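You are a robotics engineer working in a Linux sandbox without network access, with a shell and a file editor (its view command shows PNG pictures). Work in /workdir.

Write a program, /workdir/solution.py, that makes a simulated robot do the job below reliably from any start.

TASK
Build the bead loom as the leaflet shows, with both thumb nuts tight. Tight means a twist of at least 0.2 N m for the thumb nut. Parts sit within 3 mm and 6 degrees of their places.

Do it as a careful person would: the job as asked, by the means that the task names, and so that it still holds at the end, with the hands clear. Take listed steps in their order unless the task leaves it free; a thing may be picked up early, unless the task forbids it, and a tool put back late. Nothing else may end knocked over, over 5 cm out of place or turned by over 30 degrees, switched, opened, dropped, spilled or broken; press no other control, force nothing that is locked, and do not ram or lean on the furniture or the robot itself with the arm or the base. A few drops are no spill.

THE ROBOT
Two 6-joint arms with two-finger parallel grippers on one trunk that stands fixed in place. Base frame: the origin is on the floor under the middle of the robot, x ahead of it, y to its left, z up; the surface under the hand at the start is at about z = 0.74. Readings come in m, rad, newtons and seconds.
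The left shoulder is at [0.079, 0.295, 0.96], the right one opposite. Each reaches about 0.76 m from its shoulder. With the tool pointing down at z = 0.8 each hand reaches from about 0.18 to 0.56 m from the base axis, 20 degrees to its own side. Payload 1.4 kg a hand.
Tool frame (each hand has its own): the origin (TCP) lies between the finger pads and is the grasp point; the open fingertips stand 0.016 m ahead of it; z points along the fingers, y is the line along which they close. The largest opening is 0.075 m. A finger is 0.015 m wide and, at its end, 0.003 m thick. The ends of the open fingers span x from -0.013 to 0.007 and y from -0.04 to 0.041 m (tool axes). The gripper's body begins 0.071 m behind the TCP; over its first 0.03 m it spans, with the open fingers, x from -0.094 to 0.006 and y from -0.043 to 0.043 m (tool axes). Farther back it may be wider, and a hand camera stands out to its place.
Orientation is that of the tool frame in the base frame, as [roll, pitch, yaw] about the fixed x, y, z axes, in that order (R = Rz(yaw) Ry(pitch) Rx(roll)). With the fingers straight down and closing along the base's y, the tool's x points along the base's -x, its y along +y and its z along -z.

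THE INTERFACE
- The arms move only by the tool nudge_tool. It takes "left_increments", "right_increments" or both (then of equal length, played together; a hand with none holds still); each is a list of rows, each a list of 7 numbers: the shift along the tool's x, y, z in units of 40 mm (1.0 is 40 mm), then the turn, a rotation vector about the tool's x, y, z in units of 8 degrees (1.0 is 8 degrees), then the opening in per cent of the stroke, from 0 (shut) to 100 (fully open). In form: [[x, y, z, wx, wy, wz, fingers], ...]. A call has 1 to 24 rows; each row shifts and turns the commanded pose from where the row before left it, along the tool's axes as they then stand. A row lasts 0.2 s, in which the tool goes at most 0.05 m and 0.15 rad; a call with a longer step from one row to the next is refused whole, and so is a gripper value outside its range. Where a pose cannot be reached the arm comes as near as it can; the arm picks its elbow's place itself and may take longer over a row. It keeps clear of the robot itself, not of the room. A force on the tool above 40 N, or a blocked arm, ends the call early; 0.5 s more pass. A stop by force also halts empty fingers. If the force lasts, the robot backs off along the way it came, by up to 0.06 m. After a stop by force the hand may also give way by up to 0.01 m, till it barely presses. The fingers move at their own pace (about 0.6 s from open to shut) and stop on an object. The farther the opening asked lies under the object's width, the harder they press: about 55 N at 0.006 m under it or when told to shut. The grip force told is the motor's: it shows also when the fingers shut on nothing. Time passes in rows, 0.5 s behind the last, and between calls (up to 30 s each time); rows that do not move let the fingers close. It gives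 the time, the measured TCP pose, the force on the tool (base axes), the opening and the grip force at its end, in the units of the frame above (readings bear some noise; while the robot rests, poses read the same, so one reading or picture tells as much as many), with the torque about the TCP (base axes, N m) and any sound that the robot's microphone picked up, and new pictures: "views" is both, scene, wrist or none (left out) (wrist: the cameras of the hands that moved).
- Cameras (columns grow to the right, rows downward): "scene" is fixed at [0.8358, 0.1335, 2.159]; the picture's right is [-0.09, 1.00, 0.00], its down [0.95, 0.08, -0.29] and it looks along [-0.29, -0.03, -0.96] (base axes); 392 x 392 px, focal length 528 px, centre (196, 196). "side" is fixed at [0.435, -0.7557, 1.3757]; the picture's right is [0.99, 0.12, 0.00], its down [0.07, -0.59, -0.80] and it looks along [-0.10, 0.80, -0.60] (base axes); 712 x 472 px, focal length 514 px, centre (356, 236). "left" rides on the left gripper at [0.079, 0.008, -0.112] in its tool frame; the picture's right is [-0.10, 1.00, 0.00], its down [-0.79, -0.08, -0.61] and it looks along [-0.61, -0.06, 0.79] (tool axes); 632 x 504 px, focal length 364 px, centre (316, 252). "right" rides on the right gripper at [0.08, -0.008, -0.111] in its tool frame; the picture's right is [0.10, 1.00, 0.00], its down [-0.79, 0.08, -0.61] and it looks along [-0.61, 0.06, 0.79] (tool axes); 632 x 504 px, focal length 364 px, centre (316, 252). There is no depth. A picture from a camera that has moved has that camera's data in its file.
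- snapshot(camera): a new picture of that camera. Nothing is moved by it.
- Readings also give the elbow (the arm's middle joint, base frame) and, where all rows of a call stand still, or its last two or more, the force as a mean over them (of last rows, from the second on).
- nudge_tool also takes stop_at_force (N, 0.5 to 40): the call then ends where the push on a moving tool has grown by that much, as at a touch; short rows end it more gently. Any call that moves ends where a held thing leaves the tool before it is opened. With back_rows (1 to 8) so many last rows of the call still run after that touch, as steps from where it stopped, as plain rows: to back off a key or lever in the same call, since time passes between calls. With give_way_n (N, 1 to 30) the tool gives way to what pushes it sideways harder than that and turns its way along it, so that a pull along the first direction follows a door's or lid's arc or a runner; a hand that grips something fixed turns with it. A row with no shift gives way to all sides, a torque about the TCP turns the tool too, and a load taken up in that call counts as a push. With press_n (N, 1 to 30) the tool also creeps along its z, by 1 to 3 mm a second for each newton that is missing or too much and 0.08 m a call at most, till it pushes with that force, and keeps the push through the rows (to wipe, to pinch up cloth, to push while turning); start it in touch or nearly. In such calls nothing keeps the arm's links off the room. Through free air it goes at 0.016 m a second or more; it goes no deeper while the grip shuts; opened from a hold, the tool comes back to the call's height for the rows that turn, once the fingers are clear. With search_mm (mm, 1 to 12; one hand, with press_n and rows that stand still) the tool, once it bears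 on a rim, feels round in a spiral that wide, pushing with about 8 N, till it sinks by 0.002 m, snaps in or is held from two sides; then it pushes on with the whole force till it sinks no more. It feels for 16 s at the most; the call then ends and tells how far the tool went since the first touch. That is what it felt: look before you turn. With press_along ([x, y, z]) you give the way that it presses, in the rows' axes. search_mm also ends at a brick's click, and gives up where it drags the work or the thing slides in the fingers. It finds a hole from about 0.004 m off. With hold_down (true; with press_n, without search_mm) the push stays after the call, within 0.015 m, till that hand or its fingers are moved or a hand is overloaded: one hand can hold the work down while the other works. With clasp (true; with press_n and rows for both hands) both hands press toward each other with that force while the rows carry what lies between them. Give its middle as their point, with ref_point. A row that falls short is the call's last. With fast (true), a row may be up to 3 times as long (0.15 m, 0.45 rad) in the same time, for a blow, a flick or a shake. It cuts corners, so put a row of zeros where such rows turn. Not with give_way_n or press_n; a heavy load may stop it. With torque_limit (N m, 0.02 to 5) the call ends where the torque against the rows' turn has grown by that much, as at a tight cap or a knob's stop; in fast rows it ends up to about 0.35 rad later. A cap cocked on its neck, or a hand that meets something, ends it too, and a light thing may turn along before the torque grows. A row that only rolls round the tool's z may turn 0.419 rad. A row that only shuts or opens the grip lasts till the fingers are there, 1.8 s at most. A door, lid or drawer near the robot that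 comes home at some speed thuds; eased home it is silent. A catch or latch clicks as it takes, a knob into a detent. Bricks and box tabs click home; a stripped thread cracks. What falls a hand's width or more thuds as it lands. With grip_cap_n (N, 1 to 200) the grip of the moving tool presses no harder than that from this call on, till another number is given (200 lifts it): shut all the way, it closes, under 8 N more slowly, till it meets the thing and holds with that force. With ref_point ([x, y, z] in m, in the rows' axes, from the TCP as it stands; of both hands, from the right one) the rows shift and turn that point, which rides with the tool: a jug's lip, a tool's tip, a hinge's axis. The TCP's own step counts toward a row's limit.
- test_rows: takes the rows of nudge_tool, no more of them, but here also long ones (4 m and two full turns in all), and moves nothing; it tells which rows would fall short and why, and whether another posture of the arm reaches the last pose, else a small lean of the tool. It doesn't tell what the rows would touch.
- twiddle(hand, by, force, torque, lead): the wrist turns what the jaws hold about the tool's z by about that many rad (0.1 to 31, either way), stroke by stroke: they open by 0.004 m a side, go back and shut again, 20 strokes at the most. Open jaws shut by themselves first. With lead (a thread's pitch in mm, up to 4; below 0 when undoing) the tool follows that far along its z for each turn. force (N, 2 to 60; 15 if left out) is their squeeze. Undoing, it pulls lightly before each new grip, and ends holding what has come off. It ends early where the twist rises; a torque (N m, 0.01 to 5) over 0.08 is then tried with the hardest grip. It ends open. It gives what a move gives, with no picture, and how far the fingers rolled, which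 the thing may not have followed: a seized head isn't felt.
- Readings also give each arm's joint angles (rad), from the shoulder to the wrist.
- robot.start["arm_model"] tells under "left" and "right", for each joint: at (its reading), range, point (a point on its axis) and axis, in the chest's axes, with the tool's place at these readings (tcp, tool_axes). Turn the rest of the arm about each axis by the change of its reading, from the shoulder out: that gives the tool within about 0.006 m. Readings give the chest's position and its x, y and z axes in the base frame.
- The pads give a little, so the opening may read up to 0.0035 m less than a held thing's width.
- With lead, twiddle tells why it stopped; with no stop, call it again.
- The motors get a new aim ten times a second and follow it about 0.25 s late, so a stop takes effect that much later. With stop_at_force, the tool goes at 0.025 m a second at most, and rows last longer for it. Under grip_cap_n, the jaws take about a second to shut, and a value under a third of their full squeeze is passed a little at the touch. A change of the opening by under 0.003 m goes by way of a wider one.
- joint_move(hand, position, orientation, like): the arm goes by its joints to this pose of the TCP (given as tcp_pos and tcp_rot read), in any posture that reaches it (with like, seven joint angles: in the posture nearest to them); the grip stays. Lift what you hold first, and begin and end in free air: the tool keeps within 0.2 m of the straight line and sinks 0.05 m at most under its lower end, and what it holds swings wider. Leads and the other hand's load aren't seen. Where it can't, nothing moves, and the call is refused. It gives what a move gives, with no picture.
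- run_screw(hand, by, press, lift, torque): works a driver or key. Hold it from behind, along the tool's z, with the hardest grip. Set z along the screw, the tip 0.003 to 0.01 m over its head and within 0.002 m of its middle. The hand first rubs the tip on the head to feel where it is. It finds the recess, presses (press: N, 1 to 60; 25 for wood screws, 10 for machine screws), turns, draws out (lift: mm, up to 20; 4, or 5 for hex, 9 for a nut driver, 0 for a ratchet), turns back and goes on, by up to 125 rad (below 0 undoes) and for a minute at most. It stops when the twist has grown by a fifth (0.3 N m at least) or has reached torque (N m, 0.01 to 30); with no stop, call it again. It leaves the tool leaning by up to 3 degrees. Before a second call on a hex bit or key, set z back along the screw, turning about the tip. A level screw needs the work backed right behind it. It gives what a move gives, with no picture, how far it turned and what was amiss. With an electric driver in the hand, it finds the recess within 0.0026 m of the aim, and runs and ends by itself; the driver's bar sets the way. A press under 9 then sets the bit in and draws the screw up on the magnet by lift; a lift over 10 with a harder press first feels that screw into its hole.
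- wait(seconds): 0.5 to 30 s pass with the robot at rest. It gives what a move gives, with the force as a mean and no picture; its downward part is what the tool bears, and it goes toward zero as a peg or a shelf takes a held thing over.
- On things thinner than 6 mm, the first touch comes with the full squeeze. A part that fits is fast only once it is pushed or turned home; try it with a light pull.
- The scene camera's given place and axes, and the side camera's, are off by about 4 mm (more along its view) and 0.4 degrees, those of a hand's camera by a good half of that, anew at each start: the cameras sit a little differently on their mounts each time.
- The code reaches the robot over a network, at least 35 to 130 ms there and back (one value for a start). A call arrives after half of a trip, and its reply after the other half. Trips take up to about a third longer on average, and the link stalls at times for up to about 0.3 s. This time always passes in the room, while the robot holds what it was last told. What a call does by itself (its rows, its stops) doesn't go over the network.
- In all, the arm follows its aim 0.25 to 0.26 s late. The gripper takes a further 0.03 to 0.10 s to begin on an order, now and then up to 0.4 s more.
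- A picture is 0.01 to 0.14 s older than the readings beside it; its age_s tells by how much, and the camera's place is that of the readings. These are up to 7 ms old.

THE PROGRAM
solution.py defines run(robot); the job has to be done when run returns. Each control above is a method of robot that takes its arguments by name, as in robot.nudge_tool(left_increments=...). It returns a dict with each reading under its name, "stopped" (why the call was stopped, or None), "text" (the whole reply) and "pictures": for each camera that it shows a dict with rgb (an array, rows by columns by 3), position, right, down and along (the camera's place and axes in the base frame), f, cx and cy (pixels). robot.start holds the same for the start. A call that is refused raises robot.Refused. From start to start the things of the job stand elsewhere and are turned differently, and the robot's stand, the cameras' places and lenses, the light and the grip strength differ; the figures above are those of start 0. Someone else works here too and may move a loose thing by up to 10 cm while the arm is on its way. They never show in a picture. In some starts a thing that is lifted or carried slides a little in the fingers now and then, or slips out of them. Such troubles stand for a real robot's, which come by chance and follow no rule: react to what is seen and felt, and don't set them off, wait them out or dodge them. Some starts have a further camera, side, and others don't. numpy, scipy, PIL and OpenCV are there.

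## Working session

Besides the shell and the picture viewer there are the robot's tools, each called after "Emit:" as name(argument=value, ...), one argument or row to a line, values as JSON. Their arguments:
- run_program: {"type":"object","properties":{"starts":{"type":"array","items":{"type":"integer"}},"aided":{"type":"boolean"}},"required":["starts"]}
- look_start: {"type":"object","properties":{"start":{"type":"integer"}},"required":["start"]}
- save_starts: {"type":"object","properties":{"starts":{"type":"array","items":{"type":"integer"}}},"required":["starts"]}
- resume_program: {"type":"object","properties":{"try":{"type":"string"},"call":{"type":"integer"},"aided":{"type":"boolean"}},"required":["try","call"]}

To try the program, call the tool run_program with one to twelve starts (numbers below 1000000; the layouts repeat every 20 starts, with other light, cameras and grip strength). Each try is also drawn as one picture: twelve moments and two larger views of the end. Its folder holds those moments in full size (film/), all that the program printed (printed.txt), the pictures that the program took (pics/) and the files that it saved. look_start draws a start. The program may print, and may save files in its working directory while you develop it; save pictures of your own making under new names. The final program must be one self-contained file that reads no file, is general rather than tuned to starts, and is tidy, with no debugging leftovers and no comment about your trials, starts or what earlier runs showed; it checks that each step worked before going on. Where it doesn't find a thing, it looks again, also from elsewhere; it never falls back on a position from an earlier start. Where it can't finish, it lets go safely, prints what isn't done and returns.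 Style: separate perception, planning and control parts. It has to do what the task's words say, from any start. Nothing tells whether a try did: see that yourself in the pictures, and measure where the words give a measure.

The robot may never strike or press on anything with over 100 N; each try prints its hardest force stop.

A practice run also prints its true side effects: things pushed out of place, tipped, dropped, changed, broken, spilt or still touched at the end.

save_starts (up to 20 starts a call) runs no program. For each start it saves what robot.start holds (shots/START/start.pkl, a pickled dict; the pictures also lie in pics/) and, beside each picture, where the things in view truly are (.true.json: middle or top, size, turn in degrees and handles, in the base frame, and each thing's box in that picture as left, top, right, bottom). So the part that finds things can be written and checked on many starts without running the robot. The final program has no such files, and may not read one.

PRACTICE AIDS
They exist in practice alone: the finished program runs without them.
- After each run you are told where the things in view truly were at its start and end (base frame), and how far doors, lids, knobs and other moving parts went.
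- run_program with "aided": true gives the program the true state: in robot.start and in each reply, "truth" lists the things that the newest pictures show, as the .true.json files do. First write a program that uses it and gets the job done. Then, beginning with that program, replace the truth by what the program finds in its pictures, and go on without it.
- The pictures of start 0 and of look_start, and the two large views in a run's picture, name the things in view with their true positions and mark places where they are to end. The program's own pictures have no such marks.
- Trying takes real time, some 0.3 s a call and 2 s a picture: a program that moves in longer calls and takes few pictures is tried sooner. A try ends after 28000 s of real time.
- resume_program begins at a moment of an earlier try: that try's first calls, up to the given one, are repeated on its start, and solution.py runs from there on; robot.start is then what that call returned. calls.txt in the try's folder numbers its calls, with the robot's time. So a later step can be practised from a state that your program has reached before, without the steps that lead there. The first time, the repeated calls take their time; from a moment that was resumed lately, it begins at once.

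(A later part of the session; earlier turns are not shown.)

```bash
cd /workdir; mkdir -p view; cat > /workdir/mont.py <<'EOF'
import sys, cv2, numpy as np
def mont(files, cols, out, scale=1.0, crop=None, label=True):
    ims=[]
    for f in files:
        im=cv2.imread(f) if isinstance(f,str) else f
        if im is None: continue
        if crop: im=im[crop[1]:crop[3],crop[0]:crop[2]]
        im=cv2.resize(im,None,fx=scale,fy=scale,interpolation=cv2.INTER_CUBIC if scale>1 else cv2.INTER_AREA)
        if label and isinstance(f,str): cv2.putText(im,f[-28:],(3,12),0,0.4,(0,255,255),1)
        ims.append(im)
    h=max(i.shape[0] for i in ims); w=max(i.shape[1] for i in ims)
    rows=(len(ims)+cols-1)//cols
    M=np.zeros((rows*h,cols*w,3),np.uint8)
    for k,i in enumerate(ims):
        M[k//cols*h:k//cols*h+i.shape[0],k%cols*w:k%cols*w+i.shape[1]]=i
    cv2.imwrite(out,M)
if __name__=='__main__':
    import argparse
    p=argparse.ArgumentParser(); p.add_argument('files',nargs='+'); p.add_argument('-c',type=int,default=3); p.add_argument('-s',type=float,default=1); p.add_argument('-o',default='/workdir/view/m.png'); p.add_argument('--crop',type=int,nargs=4)
    a=p.parse_args(); mont(a.files,a.c,a.o,a.s,a.crop)
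EOF
python3 mont.py $(for i in $(seq 0 19); do echo shots/$i/pics/000_scene.png; done) -c 5 -o view/scenes.png
python3 - <<'EOF'
import json,glob
for i in range(20):
    T={}
    print('start',i)
    d=json.load(open(f'/workdir/shots/{i}/pics/000_scene.true.json'))
    print('  '+'; '.join(f"{t['name']} {t['centre']} {t['yaw']:.0f}" + (f" {t['size']}" if i<4 or 'base' in t['name'] else '') for t in d['things']))
EOF
```

```text
start 0
  loom base [0.484, 0.113, 0.766] -87 [0.35, 0.128, 0.052]; loom cheek [0.34, 0.316, 0.785] -28 [0.098, 0.012, 0.085]; loom cheek [0.318, 0.274, 0.785] -28 [0.098, 0.012, 0.085]; warp roller [0.477, 0.393, 0.76] -68 [0.022, 0.125, 0.022]; spring reed [0.496, 0.348, 0.76] -67 [0.012, 0.11, 0.012]; clamp bar [0.398, 0.493, 0.745] -55 [0.022, 0.102, 0.01]; teal thread spool [0.328, -0.241, 0.758] -130 [0.034, 0.034, 0.036]; loom cheek [0.388, -0.114, 0.785] -26 [0.098, 0.012, 0.085]; loom cheek [0.367, -0.157, 0.785] -26 [0.098, 0.012, 0.085]; warp roller [0.54, -0.146, 0.76] -113 [0.022, 0.125, 0.022]; spring reed [0.521, -0.191, 0.76] -113 [0.012, 0.11, 0.012]; clamp bar [0.444, -0.33, 0.745] 99 [0.022, 0.102, 0.01]; red thread spool [0.515, 0.507, 0.758] 176 [0.034, 0.034, 0.036]; thumb nut [0.593, 0.283, 0.747] -158 [0.026, 0.026, 0.014]; thumb nut [0.351, 0.13, 0.747] -156 [0.026, 0.026, 0.014]; cheek stand [0.337, 0.291, 0.748] -28 [0.08, 0.09, 0.016]
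start 1
  loom base [0.455, 0.099, 0.766] -93 [0.35, 0.128, 0.052]; loom cheek [0.352, 0.404, 0.785] -21 [0.098, 0.012, 0.085]; loom cheek [0.334, 0.359, 0.785] -21 [0.098, 0.012, 0.085]; warp roller [0.507, 0.401, 0.76] -114 [0.022, 0.125, 0.022]; spring reed [0.488, 0.356, 0.76] -114 [0.012, 0.11, 0.012]; clamp bar [0.412, 0.504, 0.745] 83 [0.022, 0.102, 0.01]; teal thread spool [0.599, 0.04, 0.758] -59 [0.034, 0.034, 0.036]; loom cheek [0.334, -0.142, 0.785] -15 [0.098, 0.012, 0.085]; loom cheek [0.322, -0.188, 0.785] -15 [0.098, 0.012, 0.085]; warp roller [0.503, -0.144, 0.76] -93 [0.022, 0.125, 0.022]; spring reed [0.5, -0.192, 0.76] -93 [0.012, 0.11, 0.012]; clamp bar [0.349, -0.313, 0.745] 175 [0.022, 0.102, 0.01]; red thread spool [0.591, 0.254, 0.758] -4 [0.034, 0.034, 0.036]; thumb nut [0.62, 0.171, 0.747] 67 [0.026, 0.026, 0.014]; thumb nut [0.549, -0.325, 0.747] 90 [0.026, 0.026, 0.014]; cheek stand [0.351, 0.378, 0.748] -21 [0.08, 0.09, 0.016]
start 2
  loom base [0.56, -0.043, 0.766] 5 [0.35, 0.128, 0.052]; loom cheek [0.485, 0.21, 0.785] -28 [0.098, 0.012, 0.085]; loom cheek [0.462, 0.168, 0.785] -28 [0.098, 0.012, 0.085]; warp roller [0.535, 0.343, 0.76] -113 [0.022, 0.125, 0.022]; spring reed [0.516, 0.298, 0.76] -113 [0.012, 0.11, 0.012]; clamp bar [0.37, 0.298, 0.745] 8 [0.022, 0.102, 0.01]; teal thread spool [0.363, -0.225, 0.758] 133 [0.034, 0.034, 0.036]; loom cheek [0.466, -0.208, 0.785] 0 [0.098, 0.012, 0.085]; loom cheek [0.466, -0.256, 0.785] 0 [0.098, 0.012, 0.085]; warp roller [0.647, -0.214, 0.76] -77 [0.022, 0.125, 0.022]; spring reed [0.657, -0.261, 0.76] -77 [0.012, 0.11, 0.012]; clamp bar [0.542, -0.292, 0.745] 1 [0.022, 0.102, 0.01]; red thread spool [0.639, 0.169, 0.758] 124 [0.034, 0.034, 0.036]; thumb nut [0.426, 0.339, 0.747] 163 [0.026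, 0.026, 0.014]; thumb nut [0.469, -0.158, 0.747] 91 [0.026, 0.026, 0.014]; roller rest [0.526, 0.321, 0.751] -113 [0.096, 0.1, 0.023]
start 3
  loom base [0.515, 0.041, 0.766] -90 [0.35, 0.128, 0.052]; loom cheek [0.432, 0.337, 0.785] -10 [0.098, 0.012, 0.085]; loom cheek [0.424, 0.289, 0.785] -10 [0.098, 0.012, 0.085]; warp roller [0.621, 0.316, 0.76] -93 [0.022, 0.125, 0.022]; spring reed [0.619, 0.268, 0.76] -93 [0.012, 0.11, 0.012]; clamp bar [0.473, 0.463, 0.745] 150 [0.022, 0.102, 0.01]; teal thread spool [0.519, -0.406, 0.758] 138 [0.034, 0.034, 0.036]; loom cheek [0.403, -0.196, 0.785] 31 [0.098, 0.012, 0.085]; loom cheek [0.427, -0.237, 0.785] 31 [0.098, 0.012, 0.085]; warp roller [0.567, -0.237, 0.76] -64 [0.022, 0.125, 0.022]; spring reed [0.588, -0.281, 0.76] -64 [0.012, 0.11, 0.012]; clamp bar [0.385, -0.366, 0.745] -164 [0.022, 0.102, 0.01]; red thread spool [0.714, 0.409, 0.758] 160 [0.034, 0.034, 0.036]; thumb nut [0.319, 0.356, 0.747] 161 [0.026, 0.026, 0.014]; thumb nut [0.653, -0.077, 0.747] -160 [0.026, 0.026, 0.014]; cheek stand [0.437, 0.311, 0.748] -10 [0.08, 0.09, 0.016]
start 4
  loom base [0.471, 0.048, 0.766] -85 [0.35, 0.128, 0.052]; loom cheek [0.326, 0.337, 0.785] -3; loom cheek [0.324, 0.289, 0.785] -3; warp roller [0.541, 0.323, 0.76] -86; spring reed [0.544, 0.275, 0.76] -86; clamp bar [0.528, 0.401, 0.745] 75; teal thread spool [0.416, -0.388, 0.758] -78; loom cheek [0.388, -0.171, 0.785] -3; loom cheek [0.385, -0.219, 0.785] -3; warp roller [0.595, -0.204, 0.76] -92; spring reed [0.593, -0.253, 0.76] -92; clamp bar [0.46, -0.295, 0.745] 99; red thread spool [0.306, 0.152, 0.758] 0; thumb nut [0.583, 0.0, 0.747] 54; thumb nut [0.346, -0.298, 0.747] -3; cheek stand [0.334, 0.313, 0.748] -3
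start 5
  loom base [0.525, 0.019, 0.766] 95 [0.35, 0.128, 0.052]; loom cheek [0.393, 0.358, 0.785] -23; loom cheek [0.374, 0.314, 0.785] -23; warp roller [0.626, 0.311, 0.76] -107; spring reed [0.612, 0.265, 0.76] -107; clamp bar [0.654, 0.426, 0.745] 82; teal thread spool [0.632, -0.392, 0.758] 124; loom cheek [0.321, -0.148, 0.785] 6; loom cheek [0.326, -0.196, 0.785] 6; warp roller [0.454, -0.249, 0.76] -57; spring reed [0.48, -0.29, 0.76] -57; clamp bar [0.304, -0.422, 0.745] 167; red thread spool [0.296, 0.444, 0.758] -53; thumb nut [0.313, 0.207, 0.747] -142; thumb nut [0.405, -0.087, 0.747] 80; cheek stand [0.392, 0.333, 0.748] -23
start 6
  loom base [0.515, 0.035, 0.766] 91 [0.35, 0.128, 0.052]; loom cheek [0.342, 0.232, 0.785] -3; loom cheek [0.34, 0.184, 0.785] -3; warp roller [0.519, 0.349, 0.76] -69; spring reed [0.536, 0.304, 0.76] -69; clamp bar [0.408, 0.444, 0.745] -11; teal thread spool [0.443, -0.389, 0.758] 121; loom cheek [0.335, -0.127, 0.785] 10; loom cheek [0.344, -0.175, 0.785] 10; warp roller [0.569, -0.254, 0.76] -102; spring reed [0.559, -0.301, 0.76] -102; clamp bar [0.404, -0.266, 0.745] 115; red thread spool [0.588, 0.483, 0.758] 162; thumb nut [0.38, -0.036, 0.747] -104; thumb nut [0.279, -0.263, 0.747] -91; cheek stand [0.348, -0.149, 0.748] 10
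start 7
  loom base [0.499, -0.001, 0.766] -90 [0.35, 0.128, 0.052]; loom cheek [0.389, 0.276, 0.785] -22; loom cheek [0.371, 0.231, 0.785] -22; warp roller [0.55, 0.306, 0.76] -75; spring reed [0.563, 0.26, 0.76] -75; clamp bar [0.338, 0.395, 0.745] -135; teal thread spool [0.347, -0.479, 0.758] -157; loom cheek [0.404, -0.245, 0.785] -16; loom cheek [0.391, -0.291, 0.785] -16; warp roller [0.557, -0.284, 0.76] -77; spring reed [0.568, -0.332, 0.76] -77; clamp bar [0.336, -0.384, 0.745] -93; red thread spool [0.655, 0.386, 0.758] 113; thumb nut [0.294, 0.132, 0.747] 55; thumb nut [0.371, 0.044, 0.747] 125; cheek stand [0.406, -0.27, 0.748] -16
start 8
  loom base [0.522, 0.033, 0.766] -89 [0.35, 0.128, 0.052]; loom cheek [0.422, 0.355, 0.785] -10; loom cheek [0.414, 0.308, 0.785] -10; warp roller [0.602, 0.322, 0.76] -122; spring reed [0.577, 0.281, 0.76] -122; clamp bar [0.342, 0.223, 0.745] -168; teal thread spool [0.542, -0.39, 0.758] 79; loom cheek [0.401, -0.215, 0.785] 25; loom cheek [0.421, -0.258, 0.785] 25; warp roller [0.605, -0.227, 0.76] -103; spring reed [0.594, -0.274, 0.76] -103; clamp bar [0.389, -0.342, 0.745] 95; red thread spool [0.539, 0.416, 0.758] 125; thumb nut [0.415, 0.207, 0.747] 99; thumb nut [0.395, 0.124, 0.747] -121; cheek stand [0.419, -0.233, 0.748] 25
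start 9
  loom base [0.458, -0.063, 0.766] -94 [0.35, 0.128, 0.052]; loom cheek [0.409, 0.272, 0.785] -11; loom cheek [0.399, 0.225, 0.785] -11; warp roller [0.54, 0.256, 0.76] -96; spring reed [0.536, 0.208, 0.76] -96; clamp bar [0.315, 0.049, 0.745] 179; teal thread spool [0.459, -0.561, 0.758] -148; loom cheek [0.387, -0.336, 0.785] -6; loom cheek [0.382, -0.383, 0.785] -6; warp roller [0.574, -0.295, 0.76] -78; spring reed [0.584, -0.343, 0.76] -78; clamp bar [0.521, -0.437, 0.745] 137; red thread spool [0.354, 0.351, 0.758] -178; thumb nut [0.311, 0.24, 0.747] -19; thumb nut [0.382, -0.45, 0.747] -82; cheek stand [0.413, 0.247, 0.748] -11
start 10
  loom base [0.48, 0.03, 0.766] -90 [0.35, 0.128, 0.052]; loom cheek [0.332, 0.312, 0.785] 2; loom cheek [0.334, 0.264, 0.785] 2; warp roller [0.561, 0.296, 0.76] -96; spring reed [0.556, 0.248, 0.76] -96; clamp bar [0.558, 0.402, 0.745] 71; teal thread spool [0.589, -0.35, 0.758] 103; loom cheek [0.405, -0.211, 0.785] 2; loom cheek [0.407, -0.259, 0.785] 2; warp roller [0.566, -0.216, 0.76] -89; spring reed [0.567, -0.265, 0.76] -89; clamp bar [0.302, -0.372, 0.745] -25; red thread spool [0.464, 0.361, 0.758] 81; thumb nut [0.587, 0.05, 0.747] -110; thumb nut [0.327, 0.2, 0.747] -123; cheek stand [0.415, -0.235, 0.748] 2
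start 11
  loom base [0.487, 0.065, 0.766] -92 [0.35, 0.128, 0.052]; loom cheek [0.421, 0.367, 0.785] 4; loom cheek [0.424, 0.32, 0.785] 4; warp roller [0.646, 0.3, 0.76] -79; spring reed [0.655, 0.252, 0.76] -79; clamp bar [0.457, 0.523, 0.745] -152; teal thread spool [0.507, -0.338, 0.758] 13; loom cheek [0.449, -0.16, 0.785] -15; loom cheek [0.436, -0.206, 0.785] -15; warp roller [0.643, -0.088, 0.76] -76; spring reed [0.655, -0.136, 0.76] -76; clamp bar [0.373, -0.374, 0.745] 4; red thread spool [0.336, 0.18, 0.758] 112; thumb nut [0.349, 0.061, 0.747] -56; thumb nut [0.672, -0.009, 0.747] 60; cheek stand [0.432, 0.344, 0.748] 4
start 12
  loom base [0.474, 0.084, 0.766] -88 [0.35, 0.128, 0.052]; loom cheek [0.304, 0.389, 0.785] -24; loom cheek [0.285, 0.345, 0.785] -24; warp roller [0.533, 0.358, 0.76] -95; spring reed [0.528, 0.31, 0.76] -95; clamp bar [0.431, 0.486, 0.745] 52; teal thread spool [0.278, -0.4, 0.758] -35; loom cheek [0.323, -0.179, 0.785] 8; loom cheek [0.329, -0.226, 0.785] 8; warp roller [0.46, -0.152, 0.76] -87; spring reed [0.462, -0.2, 0.76] -87; clamp bar [0.598, -0.244, 0.745] -18; red thread spool [0.288, 0.076, 0.758] 83; thumb nut [0.259, 0.27, 0.747] 147; thumb nut [0.459, -0.285, 0.747] -84; cheek stand [0.303, 0.364, 0.748] -24
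start 13
  loom base [0.511, 0.115, 0.766] -91 [0.35, 0.128, 0.052]; loom cheek [0.397, 0.428, 0.785] -4; loom cheek [0.394, 0.38, 0.785] -4; warp roller [0.589, 0.409, 0.76] -72; spring reed [0.604, 0.363, 0.76] -72; clamp bar [0.647, 0.571, 0.745] -150; teal thread spool [0.48, -0.295, 0.758] -134; loom cheek [0.427, -0.103, 0.785] -1; loom cheek [0.426, -0.151, 0.785] -1; warp roller [0.691, -0.078, 0.76] -117; spring reed [0.669, -0.121, 0.76] -117; clamp bar [0.373, 0.108, 0.745] -131; red thread spool [0.471, 0.589, 0.758] 116; thumb nut [0.632, 0.288, 0.747] -45; thumb nut [0.454, -0.222, 0.747] 88; cheek stand [0.405, 0.403, 0.748] -4
start 14
  loom base [0.511, -0.032, 0.766] -92 [0.35, 0.128, 0.052]; loom cheek [0.377, 0.276, 0.785] 12; loom cheek [0.387, 0.229, 0.785] 12; warp roller [0.558, 0.25, 0.76] -84; spring reed [0.564, 0.202, 0.76] -84; clamp bar [0.342, 0.428, 0.745] 118; teal thread spool [0.37, -0.448, 0.758] 136; loom cheek [0.352, -0.251, 0.785] -23; loom cheek [0.334, -0.295, 0.785] -23; warp roller [0.489, -0.295, 0.76] -80; spring reed [0.498, -0.343, 0.76] -80; clamp bar [0.315, -0.115, 0.745] 176; red thread spool [0.46, 0.351, 0.758] -14; thumb nut [0.269, 0.155, 0.747] 80; thumb nut [0.288, 0.095, 0.747] -90; cheek stand [0.351, -0.276, 0.748] -23
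start 15
  loom base [0.472, 0.12, 0.766] -76 [0.35, 0.128, 0.052]; loom cheek [0.312, 0.404, 0.785] 6; loom cheek [0.316, 0.357, 0.785] 6; warp roller [0.46, 0.414, 0.76] -71; spring reed [0.476, 0.368, 0.76] -71; clamp bar [0.366, 0.56, 0.745] 5; teal thread spool [0.361, -0.27, 0.758] -136; loom cheek [0.325, -0.157, 0.785] -5; loom cheek [0.321, -0.205, 0.785] -5; warp roller [0.477, -0.14, 0.76] -101; spring reed [0.468, -0.188, 0.76] -101; clamp bar [0.235, -0.188, 0.745] 9; red thread spool [0.422, 0.545, 0.758] 158; thumb nut [0.26, 0.559, 0.747] 118; thumb nut [0.459, -0.254, 0.747] -162; cheek stand [0.332, -0.182, 0.748] -5
start 16
  loom base [0.512, 0.065, 0.766] -85 [0.35, 0.128, 0.052]; loom cheek [0.354, 0.323, 0.785] -22; loom cheek [0.336, 0.279, 0.785] -22; warp roller [0.483, 0.385, 0.76] -88; spring reed [0.484, 0.337, 0.76] -88; clamp bar [0.412, 0.544, 0.745] 77; teal thread spool [0.356, 0.067, 0.758] 130; loom cheek [0.333, -0.171, 0.785] -1; loom cheek [0.332, -0.219, 0.785] -1; warp roller [0.529, -0.182, 0.76] -65; spring reed [0.549, -0.226, 0.76] -65; clamp bar [0.362, -0.388, 0.745] 149; red thread spool [0.673, 0.361, 0.758] 115; thumb nut [0.345, 0.187, 0.747] -146; thumb nut [0.434, -0.257, 0.747] 101; cheek stand [0.353, 0.298, 0.748] -22
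start 17
  loom base [0.472, 0.047, 0.766] -86 [0.35, 0.128, 0.052]; loom cheek [0.396, 0.32, 0.785] 5; loom cheek [0.4, 0.272, 0.785] 5; warp roller [0.656, 0.3, 0.76] -69; spring reed [0.673, 0.255, 0.76] -69; clamp bar [0.373, 0.476, 0.745] -88; teal thread spool [0.387, -0.353, 0.758] -19; loom cheek [0.361, -0.215, 0.785] 24; loom cheek [0.38, -0.259, 0.785] 24; warp roller [0.519, -0.178, 0.76] -87; spring reed [0.522, -0.226, 0.76] -87; clamp bar [0.328, -0.073, 0.745] -10; red thread spool [0.329, 0.388, 0.758] 117; thumb nut [0.322, 0.16, 0.747] 96; thumb nut [0.588, -0.022, 0.747] -159; cheek stand [0.379, -0.233, 0.748] 24
start 18
  loom base [0.475, -0.01, 0.766] -81 [0.35, 0.128, 0.052]; loom cheek [0.364, 0.301, 0.785] -14; loom cheek [0.353, 0.254, 0.785] -14; warp roller [0.582, 0.279, 0.76] -88; spring reed [0.584, 0.231, 0.76] -88; clamp bar [0.484, 0.383, 0.745] -117; teal thread spool [0.609, -0.1, 0.758] -92; loom cheek [0.35, -0.262, 0.785] -29; loom cheek [0.327, -0.304, 0.785] -29; warp roller [0.509, -0.246, 0.76] -96; spring reed [0.504, -0.294, 0.76] -96; clamp bar [0.462, -0.391, 0.745] -38; red thread spool [0.576, 0.357, 0.758] 39; thumb nut [0.328, 0.009, 0.747] 69; thumb nut [0.309, -0.465, 0.747] 95; cheek stand [0.367, 0.275, 0.748] -14
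start 19
  loom base [0.546, -0.033, 0.766] 115 [0.35, 0.128, 0.052]; loom cheek [0.4, 0.243, 0.785] -9; loom cheek [0.393, 0.196, 0.785] -9; warp roller [0.567, 0.277, 0.76] -95; spring reed [0.562, 0.229, 0.76] -95; clamp bar [0.6, 0.412, 0.745] 43; teal thread spool [0.36, -0.147, 0.758] -103; loom cheek [0.412, -0.272, 0.785] 1; loom cheek [0.413, -0.32, 0.785] 1; warp roller [0.638, -0.274, 0.76] -71; spring reed [0.655, -0.32, 0.76] -71; clamp bar [0.447, -0.449, 0.745] 99; red thread spool [0.494, 0.401, 0.758] 37; thumb nut [0.372, -0.048, 0.747] 123; thumb nut [0.461, -0.396, 0.747] -38; cheek stand [0.422, -0.296, 0.748] 1
```

View /workdir/view/scenes.png

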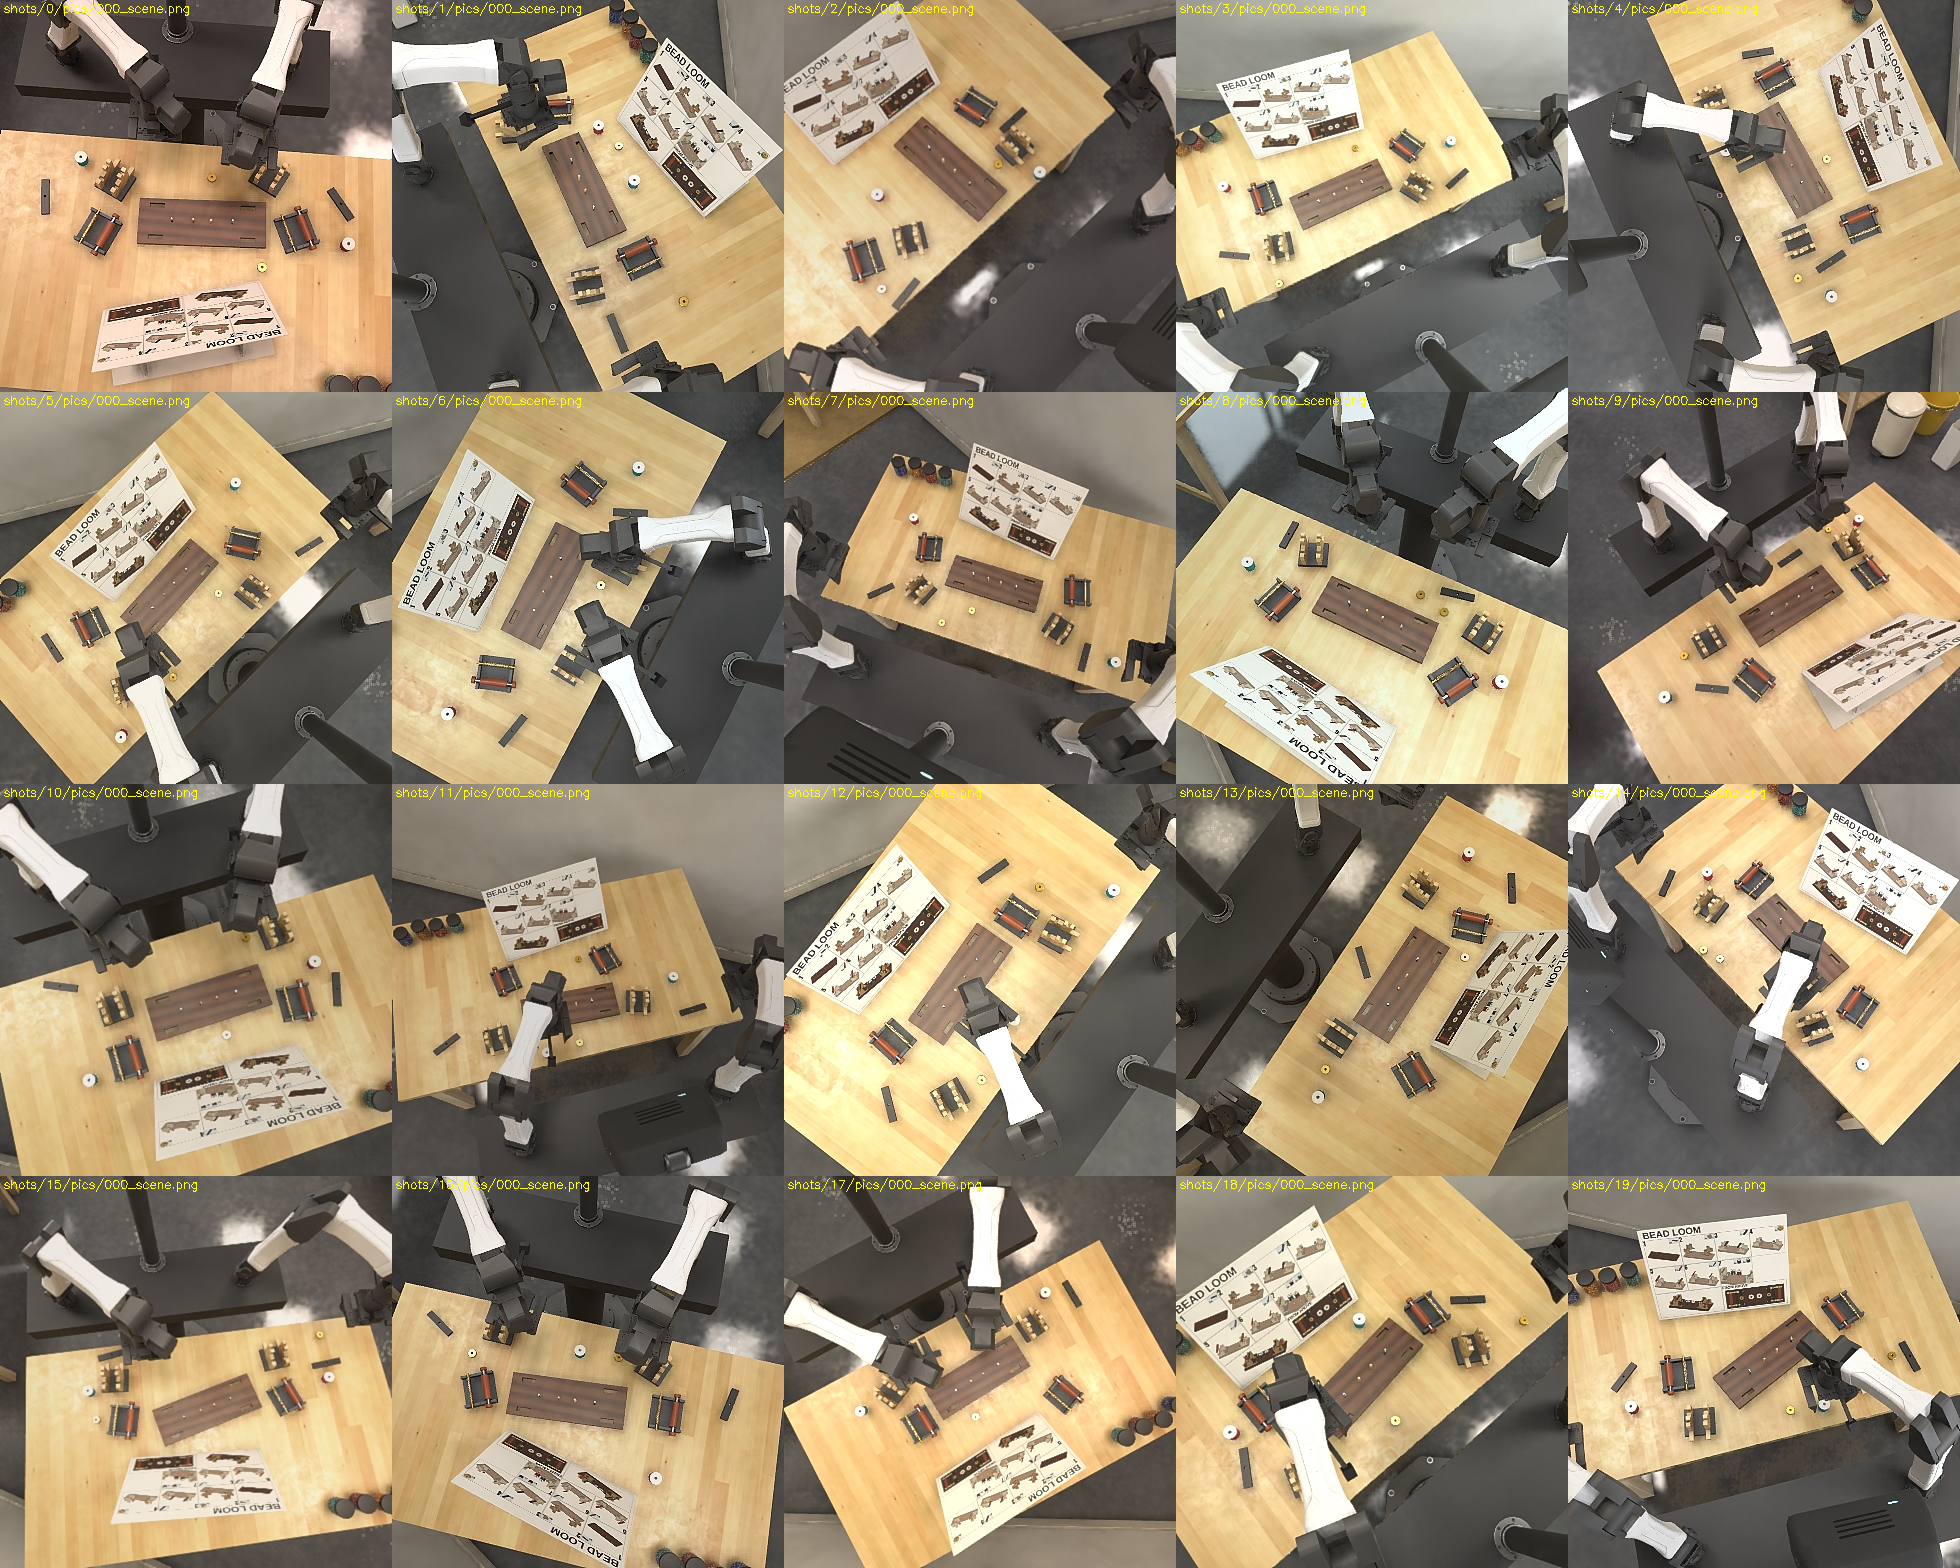

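```bash
cd /workdir; python3 mont.py $(for i in $(seq 0 11); do echo shots/$i/pics/000_side.png; done) -c 3 -o view/sides.png -s 0.9; python3 - <<'EOF'
import pickle,numpy as np
np.set_printoptions(precision=3,suppress=True,linewidth=200)
for i in range(20):
    s=pickle.load(open(f'/workdir/shots/{i}/start.pkl','rb'))
    P=s['pictures']
    print(i,s['left_tcp_pos'],s['left_tcp_rot'],s['right_tcp_pos'],s['right_tcp_rot'],s['chest position'])
    for c in P: print('    ',c,P[c]['position'],P[c]['along'],P[c]['f'],P[c]['rgb'].shape,P[c]['cx'],P[c]['cy'])
EOF
```

```text
0 [0.331, 0.2151, 0.9834] [-3.138, 0.005, 3.133] [0.2715, -0.019, 0.9601] [3.137, 0.007, -3.128] [-0.0001, -0.0001, 0.96]
     scene [0.836 0.134 2.159] [-0.29  -0.025 -0.957] 528.1 (392, 392, 3) 196.0 196.0
     right [ 0.191 -0.028  1.07 ] [ 0.613  0.074 -0.786] 364.0 (504, 632, 3) 316.0 252.0
     left [0.251 0.224 1.095] [ 0.613 -0.066 -0.788] 364.0 (504, 632, 3) 316.0 252.0
     side [ 0.435 -0.756  1.376] [-0.095  0.797 -0.597] 514.2 (472, 712, 3) 356.0 236.0
1 [0.3315, 0.2155, 0.9851] [-3.138, 0.007, 3.136] [0.2953, -0.4118, 0.9575] [3.138, -0.018, 3.133] [0.0001, 0.0001, 0.9601]
     scene [ 0.288 -0.267  1.794] [ 0.153  0.296 -0.943] 367.3 (392, 392, 3) 196.0 196.0
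     right [ 0.217 -0.418  1.07 ] [ 0.596  0.058 -0.801] 364.0 (504, 632, 3) 316.0 252.0
     left [0.252 0.224 1.096] [ 0.614 -0.065 -0.787] 364.0 (504, 632, 3) 316.0 252.0
     side [1.148 0.112 1.571] [-0.707 -0.029 -0.707] 648.4 (472, 712, 3) 356.0 236.0
2 [0.264, 0.4637, 0.9568] [3.135, -0.009, -3.134] [0.2615, -0.4632, 0.9839] [-3.14, -0.014, 3.131] [-0.0, 0.0002, 0.9601]
     scene [0.177 0.181 2.183] [ 0.17  -0.161 -0.972] 495.1 (392, 392, 3) 196.0 196.0
     right [ 0.184 -0.471  1.097] [ 0.599  0.053 -0.799] 364.0 (504, 632, 3) 316.0 252.0
     left [0.186 0.47  1.069] [ 0.602 -0.049 -0.797] 364.0 (504, 632, 3) 316.0 252.0
     side [ 1.249 -0.059  1.448] [-0.795  0.044 -0.605] 648.4 (472, 712, 3) 356.0 236.0
3 [0.2545, 0.4745, 0.9572] [-3.14, -0.017, -3.135] [0.2715, -0.4517, 0.9988] [-3.135, 0.002, 3.131] [0.0, -0.0001, 0.9601]
     scene [0.194 0.072 1.863] [ 0.231 -0.109 -0.967] 321.7 (392, 392, 3) 196.0 196.0
     right [ 0.192 -0.459  1.11 ] [ 0.612  0.047 -0.79 ] 364.0 (504, 632, 3) 316.0 252.0
     left [0.177 0.482 1.07 ] [ 0.596 -0.057 -0.801] 364.0 (504, 632, 3) 316.0 252.0
     side [0.313 1.112 1.69 ] [ 0.164 -0.752 -0.638] 633.4 (472, 712, 3) 356.0 236.0
4 [0.3173, 0.1018, 0.9606] [-3.126, 0.002, 3.136] [0.2615, -0.4625, 0.9579] [-3.141, -0.009, 3.131] [-0.0, 0.0, 0.9599]
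     scene [ 0.327 -0.106  2.222] [ 0.027  0.059 -0.998] 473.2 (392, 392, 3) 196.0 196.0
     right [ 0.183 -0.471  1.07 ] [ 0.604  0.054 -0.795] 364.0 (504, 632, 3) 316.0 252.0
     left [0.237 0.112 1.072] [ 0.611 -0.075 -0.788] 364.0 (504, 632, 3) 316.0 252.0
     side [0.267 0.776 1.423] [ 0.181 -0.748 -0.639] 540.1 (472, 712, 3) 356.0 236.0
5 [0.3451, 0.1939, 0.9602] [3.136, 0.007, 3.136] [0.2717, -0.4523, 0.9584] [3.14, -0.007, 3.135] [0.0001, -0.0, 0.96]
     scene [0.36  0.066 1.906] [ 0.092 -0.091 -0.992] 350.2 (392, 392, 3) 196.0 196.0
     right [ 0.194 -0.46   1.07 ] [ 0.603  0.058 -0.796] 364.0 (504, 632, 3) 316.0 252.0
     left [0.265 0.202 1.071] [ 0.612 -0.059 -0.788] 364.0 (504, 632, 3) 316.0 252.0
     side [-0.165  0.53   1.984] [ 0.438 -0.364 -0.822] 611.8 (472, 712, 3) 356.0 236.0
6 [0.2496, 0.1065, 1.0155] [-3.126, 0.0, 3.131] [0.3197, -0.0952, 0.9606] [-3.14, 0.007, -3.129] [0.0, -0.0003, 0.96]
     scene [0.34  0.113 2.236] [ 0.045 -0.085 -0.995] 519.2 (392, 392, 3) 196.0 196.0
     right [ 0.239 -0.102  1.072] [ 0.614  0.067 -0.786] 364.0 (504, 632, 3) 316.0 252.0
     left [0.17  0.117 1.127] [ 0.608 -0.078 -0.79 ] 364.0 (504, 632, 3) 316.0 252.0
     side [ 0.282 -0.734  1.479] [ 0.153  0.717 -0.679] 487.3 (472, 712, 3) 356.0 236.0
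7 [0.2671, 0.457, 1.0089] [3.133, -0.002, -3.133] [0.2618, -0.4688, 0.9896] [-3.138, 0.0, 3.133] [0.0001, -0.0002, 0.9599]
     scene [ 0.103 -0.081  1.853] [ 0.315  0.103 -0.944] 310.5 (392, 392, 3) 196.0 196.0
     right [ 0.181 -0.475  1.101] [ 0.609  0.052 -0.791] 364.0 (504, 632, 3) 316.0 252.0
     left [0.188 0.463 1.12 ] [ 0.608 -0.048 -0.792] 364.0 (504, 632, 3) 316.0 252.0
     side [ 0.737 -0.798  1.424] [-0.403  0.687 -0.604] 582.1 (472, 712, 3) 356.0 236.0
8 [0.2937, 0.1589, 1.0037] [-3.131, 0.0, 3.137] [0.3208, -0.0844, 0.96] [3.131, -0.002, -3.13] [-0.0001, -0.0001, 0.9601]
     scene [0.834 0.173 1.75 ] [-0.362 -0.18  -0.915] 358.5 (392, 392, 3) 196.0 196.0
     right [ 0.241 -0.093  1.071] [ 0.608  0.077 -0.79 ] 364.0 (504, 632, 3) 316.0 252.0
     left [0.214 0.168 1.115] [ 0.609 -0.069 -0.79 ] 364.0 (504, 632, 3) 316.0 252.0
     side [-0.151  1.232  1.818] [ 0.415 -0.708 -0.571] 648.4 (472, 712, 3) 356.0 236.0
9 [0.3143, 0.12, 0.9595] [3.136, 0.011, 3.136] [0.3368, -0.2055, 0.9595] [3.129, 0.005, -3.136] [-0.0002, 0.0002, 0.9599]
     scene [ 0.72  -0.387  1.8  ] [-0.325  0.25  -0.912] 329.6 (392, 392, 3) 196.0 196.0
     right [ 0.258 -0.215  1.07 ] [ 0.612  0.074 -0.787] 364.0 (504, 632, 3) 316.0 252.0
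     left [0.233 0.127 1.07 ] [ 0.616 -0.058 -0.785] 364.0 (504, 632, 3) 316.0 252.0
     side [0.103 0.274 2.121] [ 0.262 -0.248 -0.933] 635.6 (472, 712, 3) 356.0 236.0
10 [0.302, 0.146, 1.0233] [3.136, 0.012, 3.135] [0.301, -0.1407, 1.0098] [3.133, -0.003, -3.131] [-0.0001, 0.0, 0.9599]
     scene [ 0.633 -0.056  1.843] [-0.2    0.064 -0.978] 381.3 (392, 392, 3) 196.0 196.0
     right [ 0.221 -0.15   1.121] [ 0.606  0.073 -0.792] 364.0 (504, 632, 3) 316.0 252.0
     left [0.221 0.154 1.134] [ 0.619 -0.06  -0.783] 364.0 (504, 632, 3) 316.0 252.0
     side [-0.246 -0.805  2.236] [ 0.397  0.43  -0.811] 648.4 (472, 712, 3) 356.0 236.0
11 [0.2995, 0.1438, 1.0105] [-3.127, 0.002, 3.131] [0.2719, -0.4501, 1.0036] [-3.13, -0.007, 3.133] [-0.0, -0.0001, 0.9601]
     scene [-0.016  0.116  2.181] [ 0.384 -0.091 -0.919] 409.5 (392, 392, 3) 196.0 196.0
     right [ 0.194 -0.457  1.115] [ 0.603  0.044 -0.796] 364.0 (504, 632, 3) 316.0 252.0
     left [0.22  0.154 1.122] [ 0.609 -0.077 -0.79 ] 364.0 (504, 632, 3) 316.0 252.0
     side [ 0.383 -0.759  1.499] [ 0.112  0.702 -0.704] 471.6 (472, 712, 3) 356.0 236.0
12 [0.306, 0.1283, 0.9594] [-3.129, -0.002, 3.133] [0.2642, -0.4581, 0.9569] [-3.138, -0.017, 3.131] [0.0001, -0.0002, 0.96]
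     scene [0.354 0.128 2.26 ] [ 0.047 -0.063 -0.997] 519.3 (392, 392, 3) 196.0 196.0
     right [ 0.188 -0.465  1.07 ] [ 0.596  0.051 -0.801] 364.0 (504, 632, 3) 316.0 252.0
     left [0.227 0.138 1.071] [ 0.607 -0.074 -0.791] 364.0 (504, 632, 3) 316.0 252.0
     side [0.068 0.825 1.45 ] [ 0.27  -0.709 -0.651] 570.6 (472, 712, 3) 356.0 236.0
13 [0.2152, 0.5079, 0.9974] [3.131, -0.002, -3.135] [0.2952, -0.4054, 0.9542] [-3.138, -0.021, 3.133] [-0.0, -0.0001, 0.9599]
     scene [ 0.549 -0.117  1.916] [-0.108  0.172 -0.979] 388.4 (392, 392, 3) 196.0 196.0
     right [ 0.219 -0.413  1.067] [ 0.593  0.051 -0.804] 364.0 (504, 632, 3) 316.0 252.0
     left [0.136 0.514 1.109] [ 0.608 -0.048 -0.792] 364.0 (504, 632, 3) 316.0 252.0
     side [0.257 0.797 1.644] [ 0.229 -0.583 -0.78 ] 457.8 (472, 712, 3) 356.0 236.0
14 [0.2725, 0.4467, 0.9865] [3.136, -0.01, -3.134] [0.2826, -0.1773, 1.0074] [3.131, 0.0, -3.136] [-0.0001, 0.0, 0.9598]
     scene [ 0.024 -0.399  2.174] [ 0.215  0.228 -0.95 ] 471.8 (392, 392, 3) 196.0 196.0
     right [ 0.202 -0.187  1.119] [ 0.609  0.07  -0.79 ] 364.0 (504, 632, 3) 316.0 252.0
     left [0.194 0.453 1.099] [ 0.601 -0.052 -0.797] 364.0 (504, 632, 3) 316.0 252.0
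     side [ 0.407 -0.915  1.401] [-0.043  0.808 -0.587] 562.1 (472, 712, 3) 356.0 236.0
15 [0.2517, 0.589, 0.959] [3.131, 0.004, -3.131] [0.27, -0.0323, 0.9596] [3.14, 0.003, -3.131] [-0.0002, -0.0001, 0.96]
     scene [0.628 0.068 1.818] [-0.259  0.035 -0.965] 317.0 (392, 392, 3) 196.0 196.0
     right [ 0.189 -0.042  1.07 ] [ 0.612  0.068 -0.788] 364.0 (504, 632, 3) 316.0 252.0
     left [0.172 0.595 1.07 ] [ 0.613 -0.045 -0.789] 364.0 (504, 632, 3) 316.0 252.0
     side [-0.273 -0.957  2.018] [ 0.372  0.617 -0.694] 648.4 (472, 712, 3) 356.0 236.0
16 [0.3215, 0.2323, 0.9586] [3.133, 0.005, 3.135] [0.3215, -0.0855, 0.9598] [3.14, 0.003, -3.13] [-0.0, 0.0, 0.96]
     scene [0.671 0.157 1.87 ] [-0.229 -0.052 -0.972] 375.2 (392, 392, 3) 196.0 196.0
     right [ 0.24  -0.095  1.071] [ 0.611  0.066 -0.789] 364.0 (504, 632, 3) 316.0 252.0
     left [0.241 0.24  1.07 ] [ 0.613 -0.058 -0.788] 364.0 (504, 632, 3) 316.0 252.0
     side [0.14  1.495 1.869] [ 0.204 -0.765 -0.61 ] 648.4 (472, 712, 3) 356.0 236.0
17 [0.3053, 0.133, 0.9593] [-3.136, 0.003, 3.129] [0.3216, -0.0859, 0.9596] [-3.14, 0.005, -3.129] [-0.0, 0.0001, 0.96]
     scene [0.502 0.041 1.895] [-0.04   0.022 -0.999] 333.1 (392, 392, 3) 196.0 196.0
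     right [ 0.242 -0.096  1.071] [ 0.612  0.066 -0.788] 364.0 (504, 632, 3) 316.0 252.0
     left [0.225 0.142 1.07 ] [ 0.612 -0.071 -0.787] 364.0 (504, 632, 3) 316.0 252.0
     side [ 0.09  -1.051  1.562] [ 0.293  0.782 -0.55 ] 648.4 (472, 712, 3) 356.0 236.0
18 [0.3527, 0.1777, 0.9595] [3.135, 0.005, 3.134] [0.2746, -0.4442, 0.9971] [-3.133, -0.01, 3.133] [0.0002, 0.0, 0.9601]
     scene [0.207 0.188 1.815] [ 0.233 -0.198 -0.952] 404.3 (392, 392, 3) 196.0 196.0
     right [ 0.197 -0.452  1.109] [ 0.601  0.047 -0.798] 364.0 (504, 632, 3) 316.0 252.0
     left [0.273 0.185 1.07 ] [ 0.613 -0.059 -0.788] 364.0 (504, 632, 3) 316.0 252.0
     side [ 0.681 -0.58   1.661] [-0.246  0.498 -0.832] 551.8 (472, 712, 3) 356.0 236.0
19 [0.311, 0.5375, 0.9605] [3.124, 0.005, -3.131] [0.3089, -0.1234, 0.9607] [3.129, 0.003, -3.131] [-0.0002, -0.0, 0.9601]
     scene [0.013 0.12  2.186] [ 0.322 -0.081 -0.943] 500.4 (392, 392, 3) 196.0 196.0
     right [ 0.228 -0.133  1.072] [ 0.611  0.074 -0.788] 364.0 (504, 632, 3) 316.0 252.0
     left [0.231 0.542 1.072] [ 0.614 -0.039 -0.789] 364.0 (504, 632, 3) 316.0 252.0
     side [0.557 0.777 1.555] [-0.077 -0.666 -0.742] 481.3 (472, 712, 3) 356.0 236.0
```

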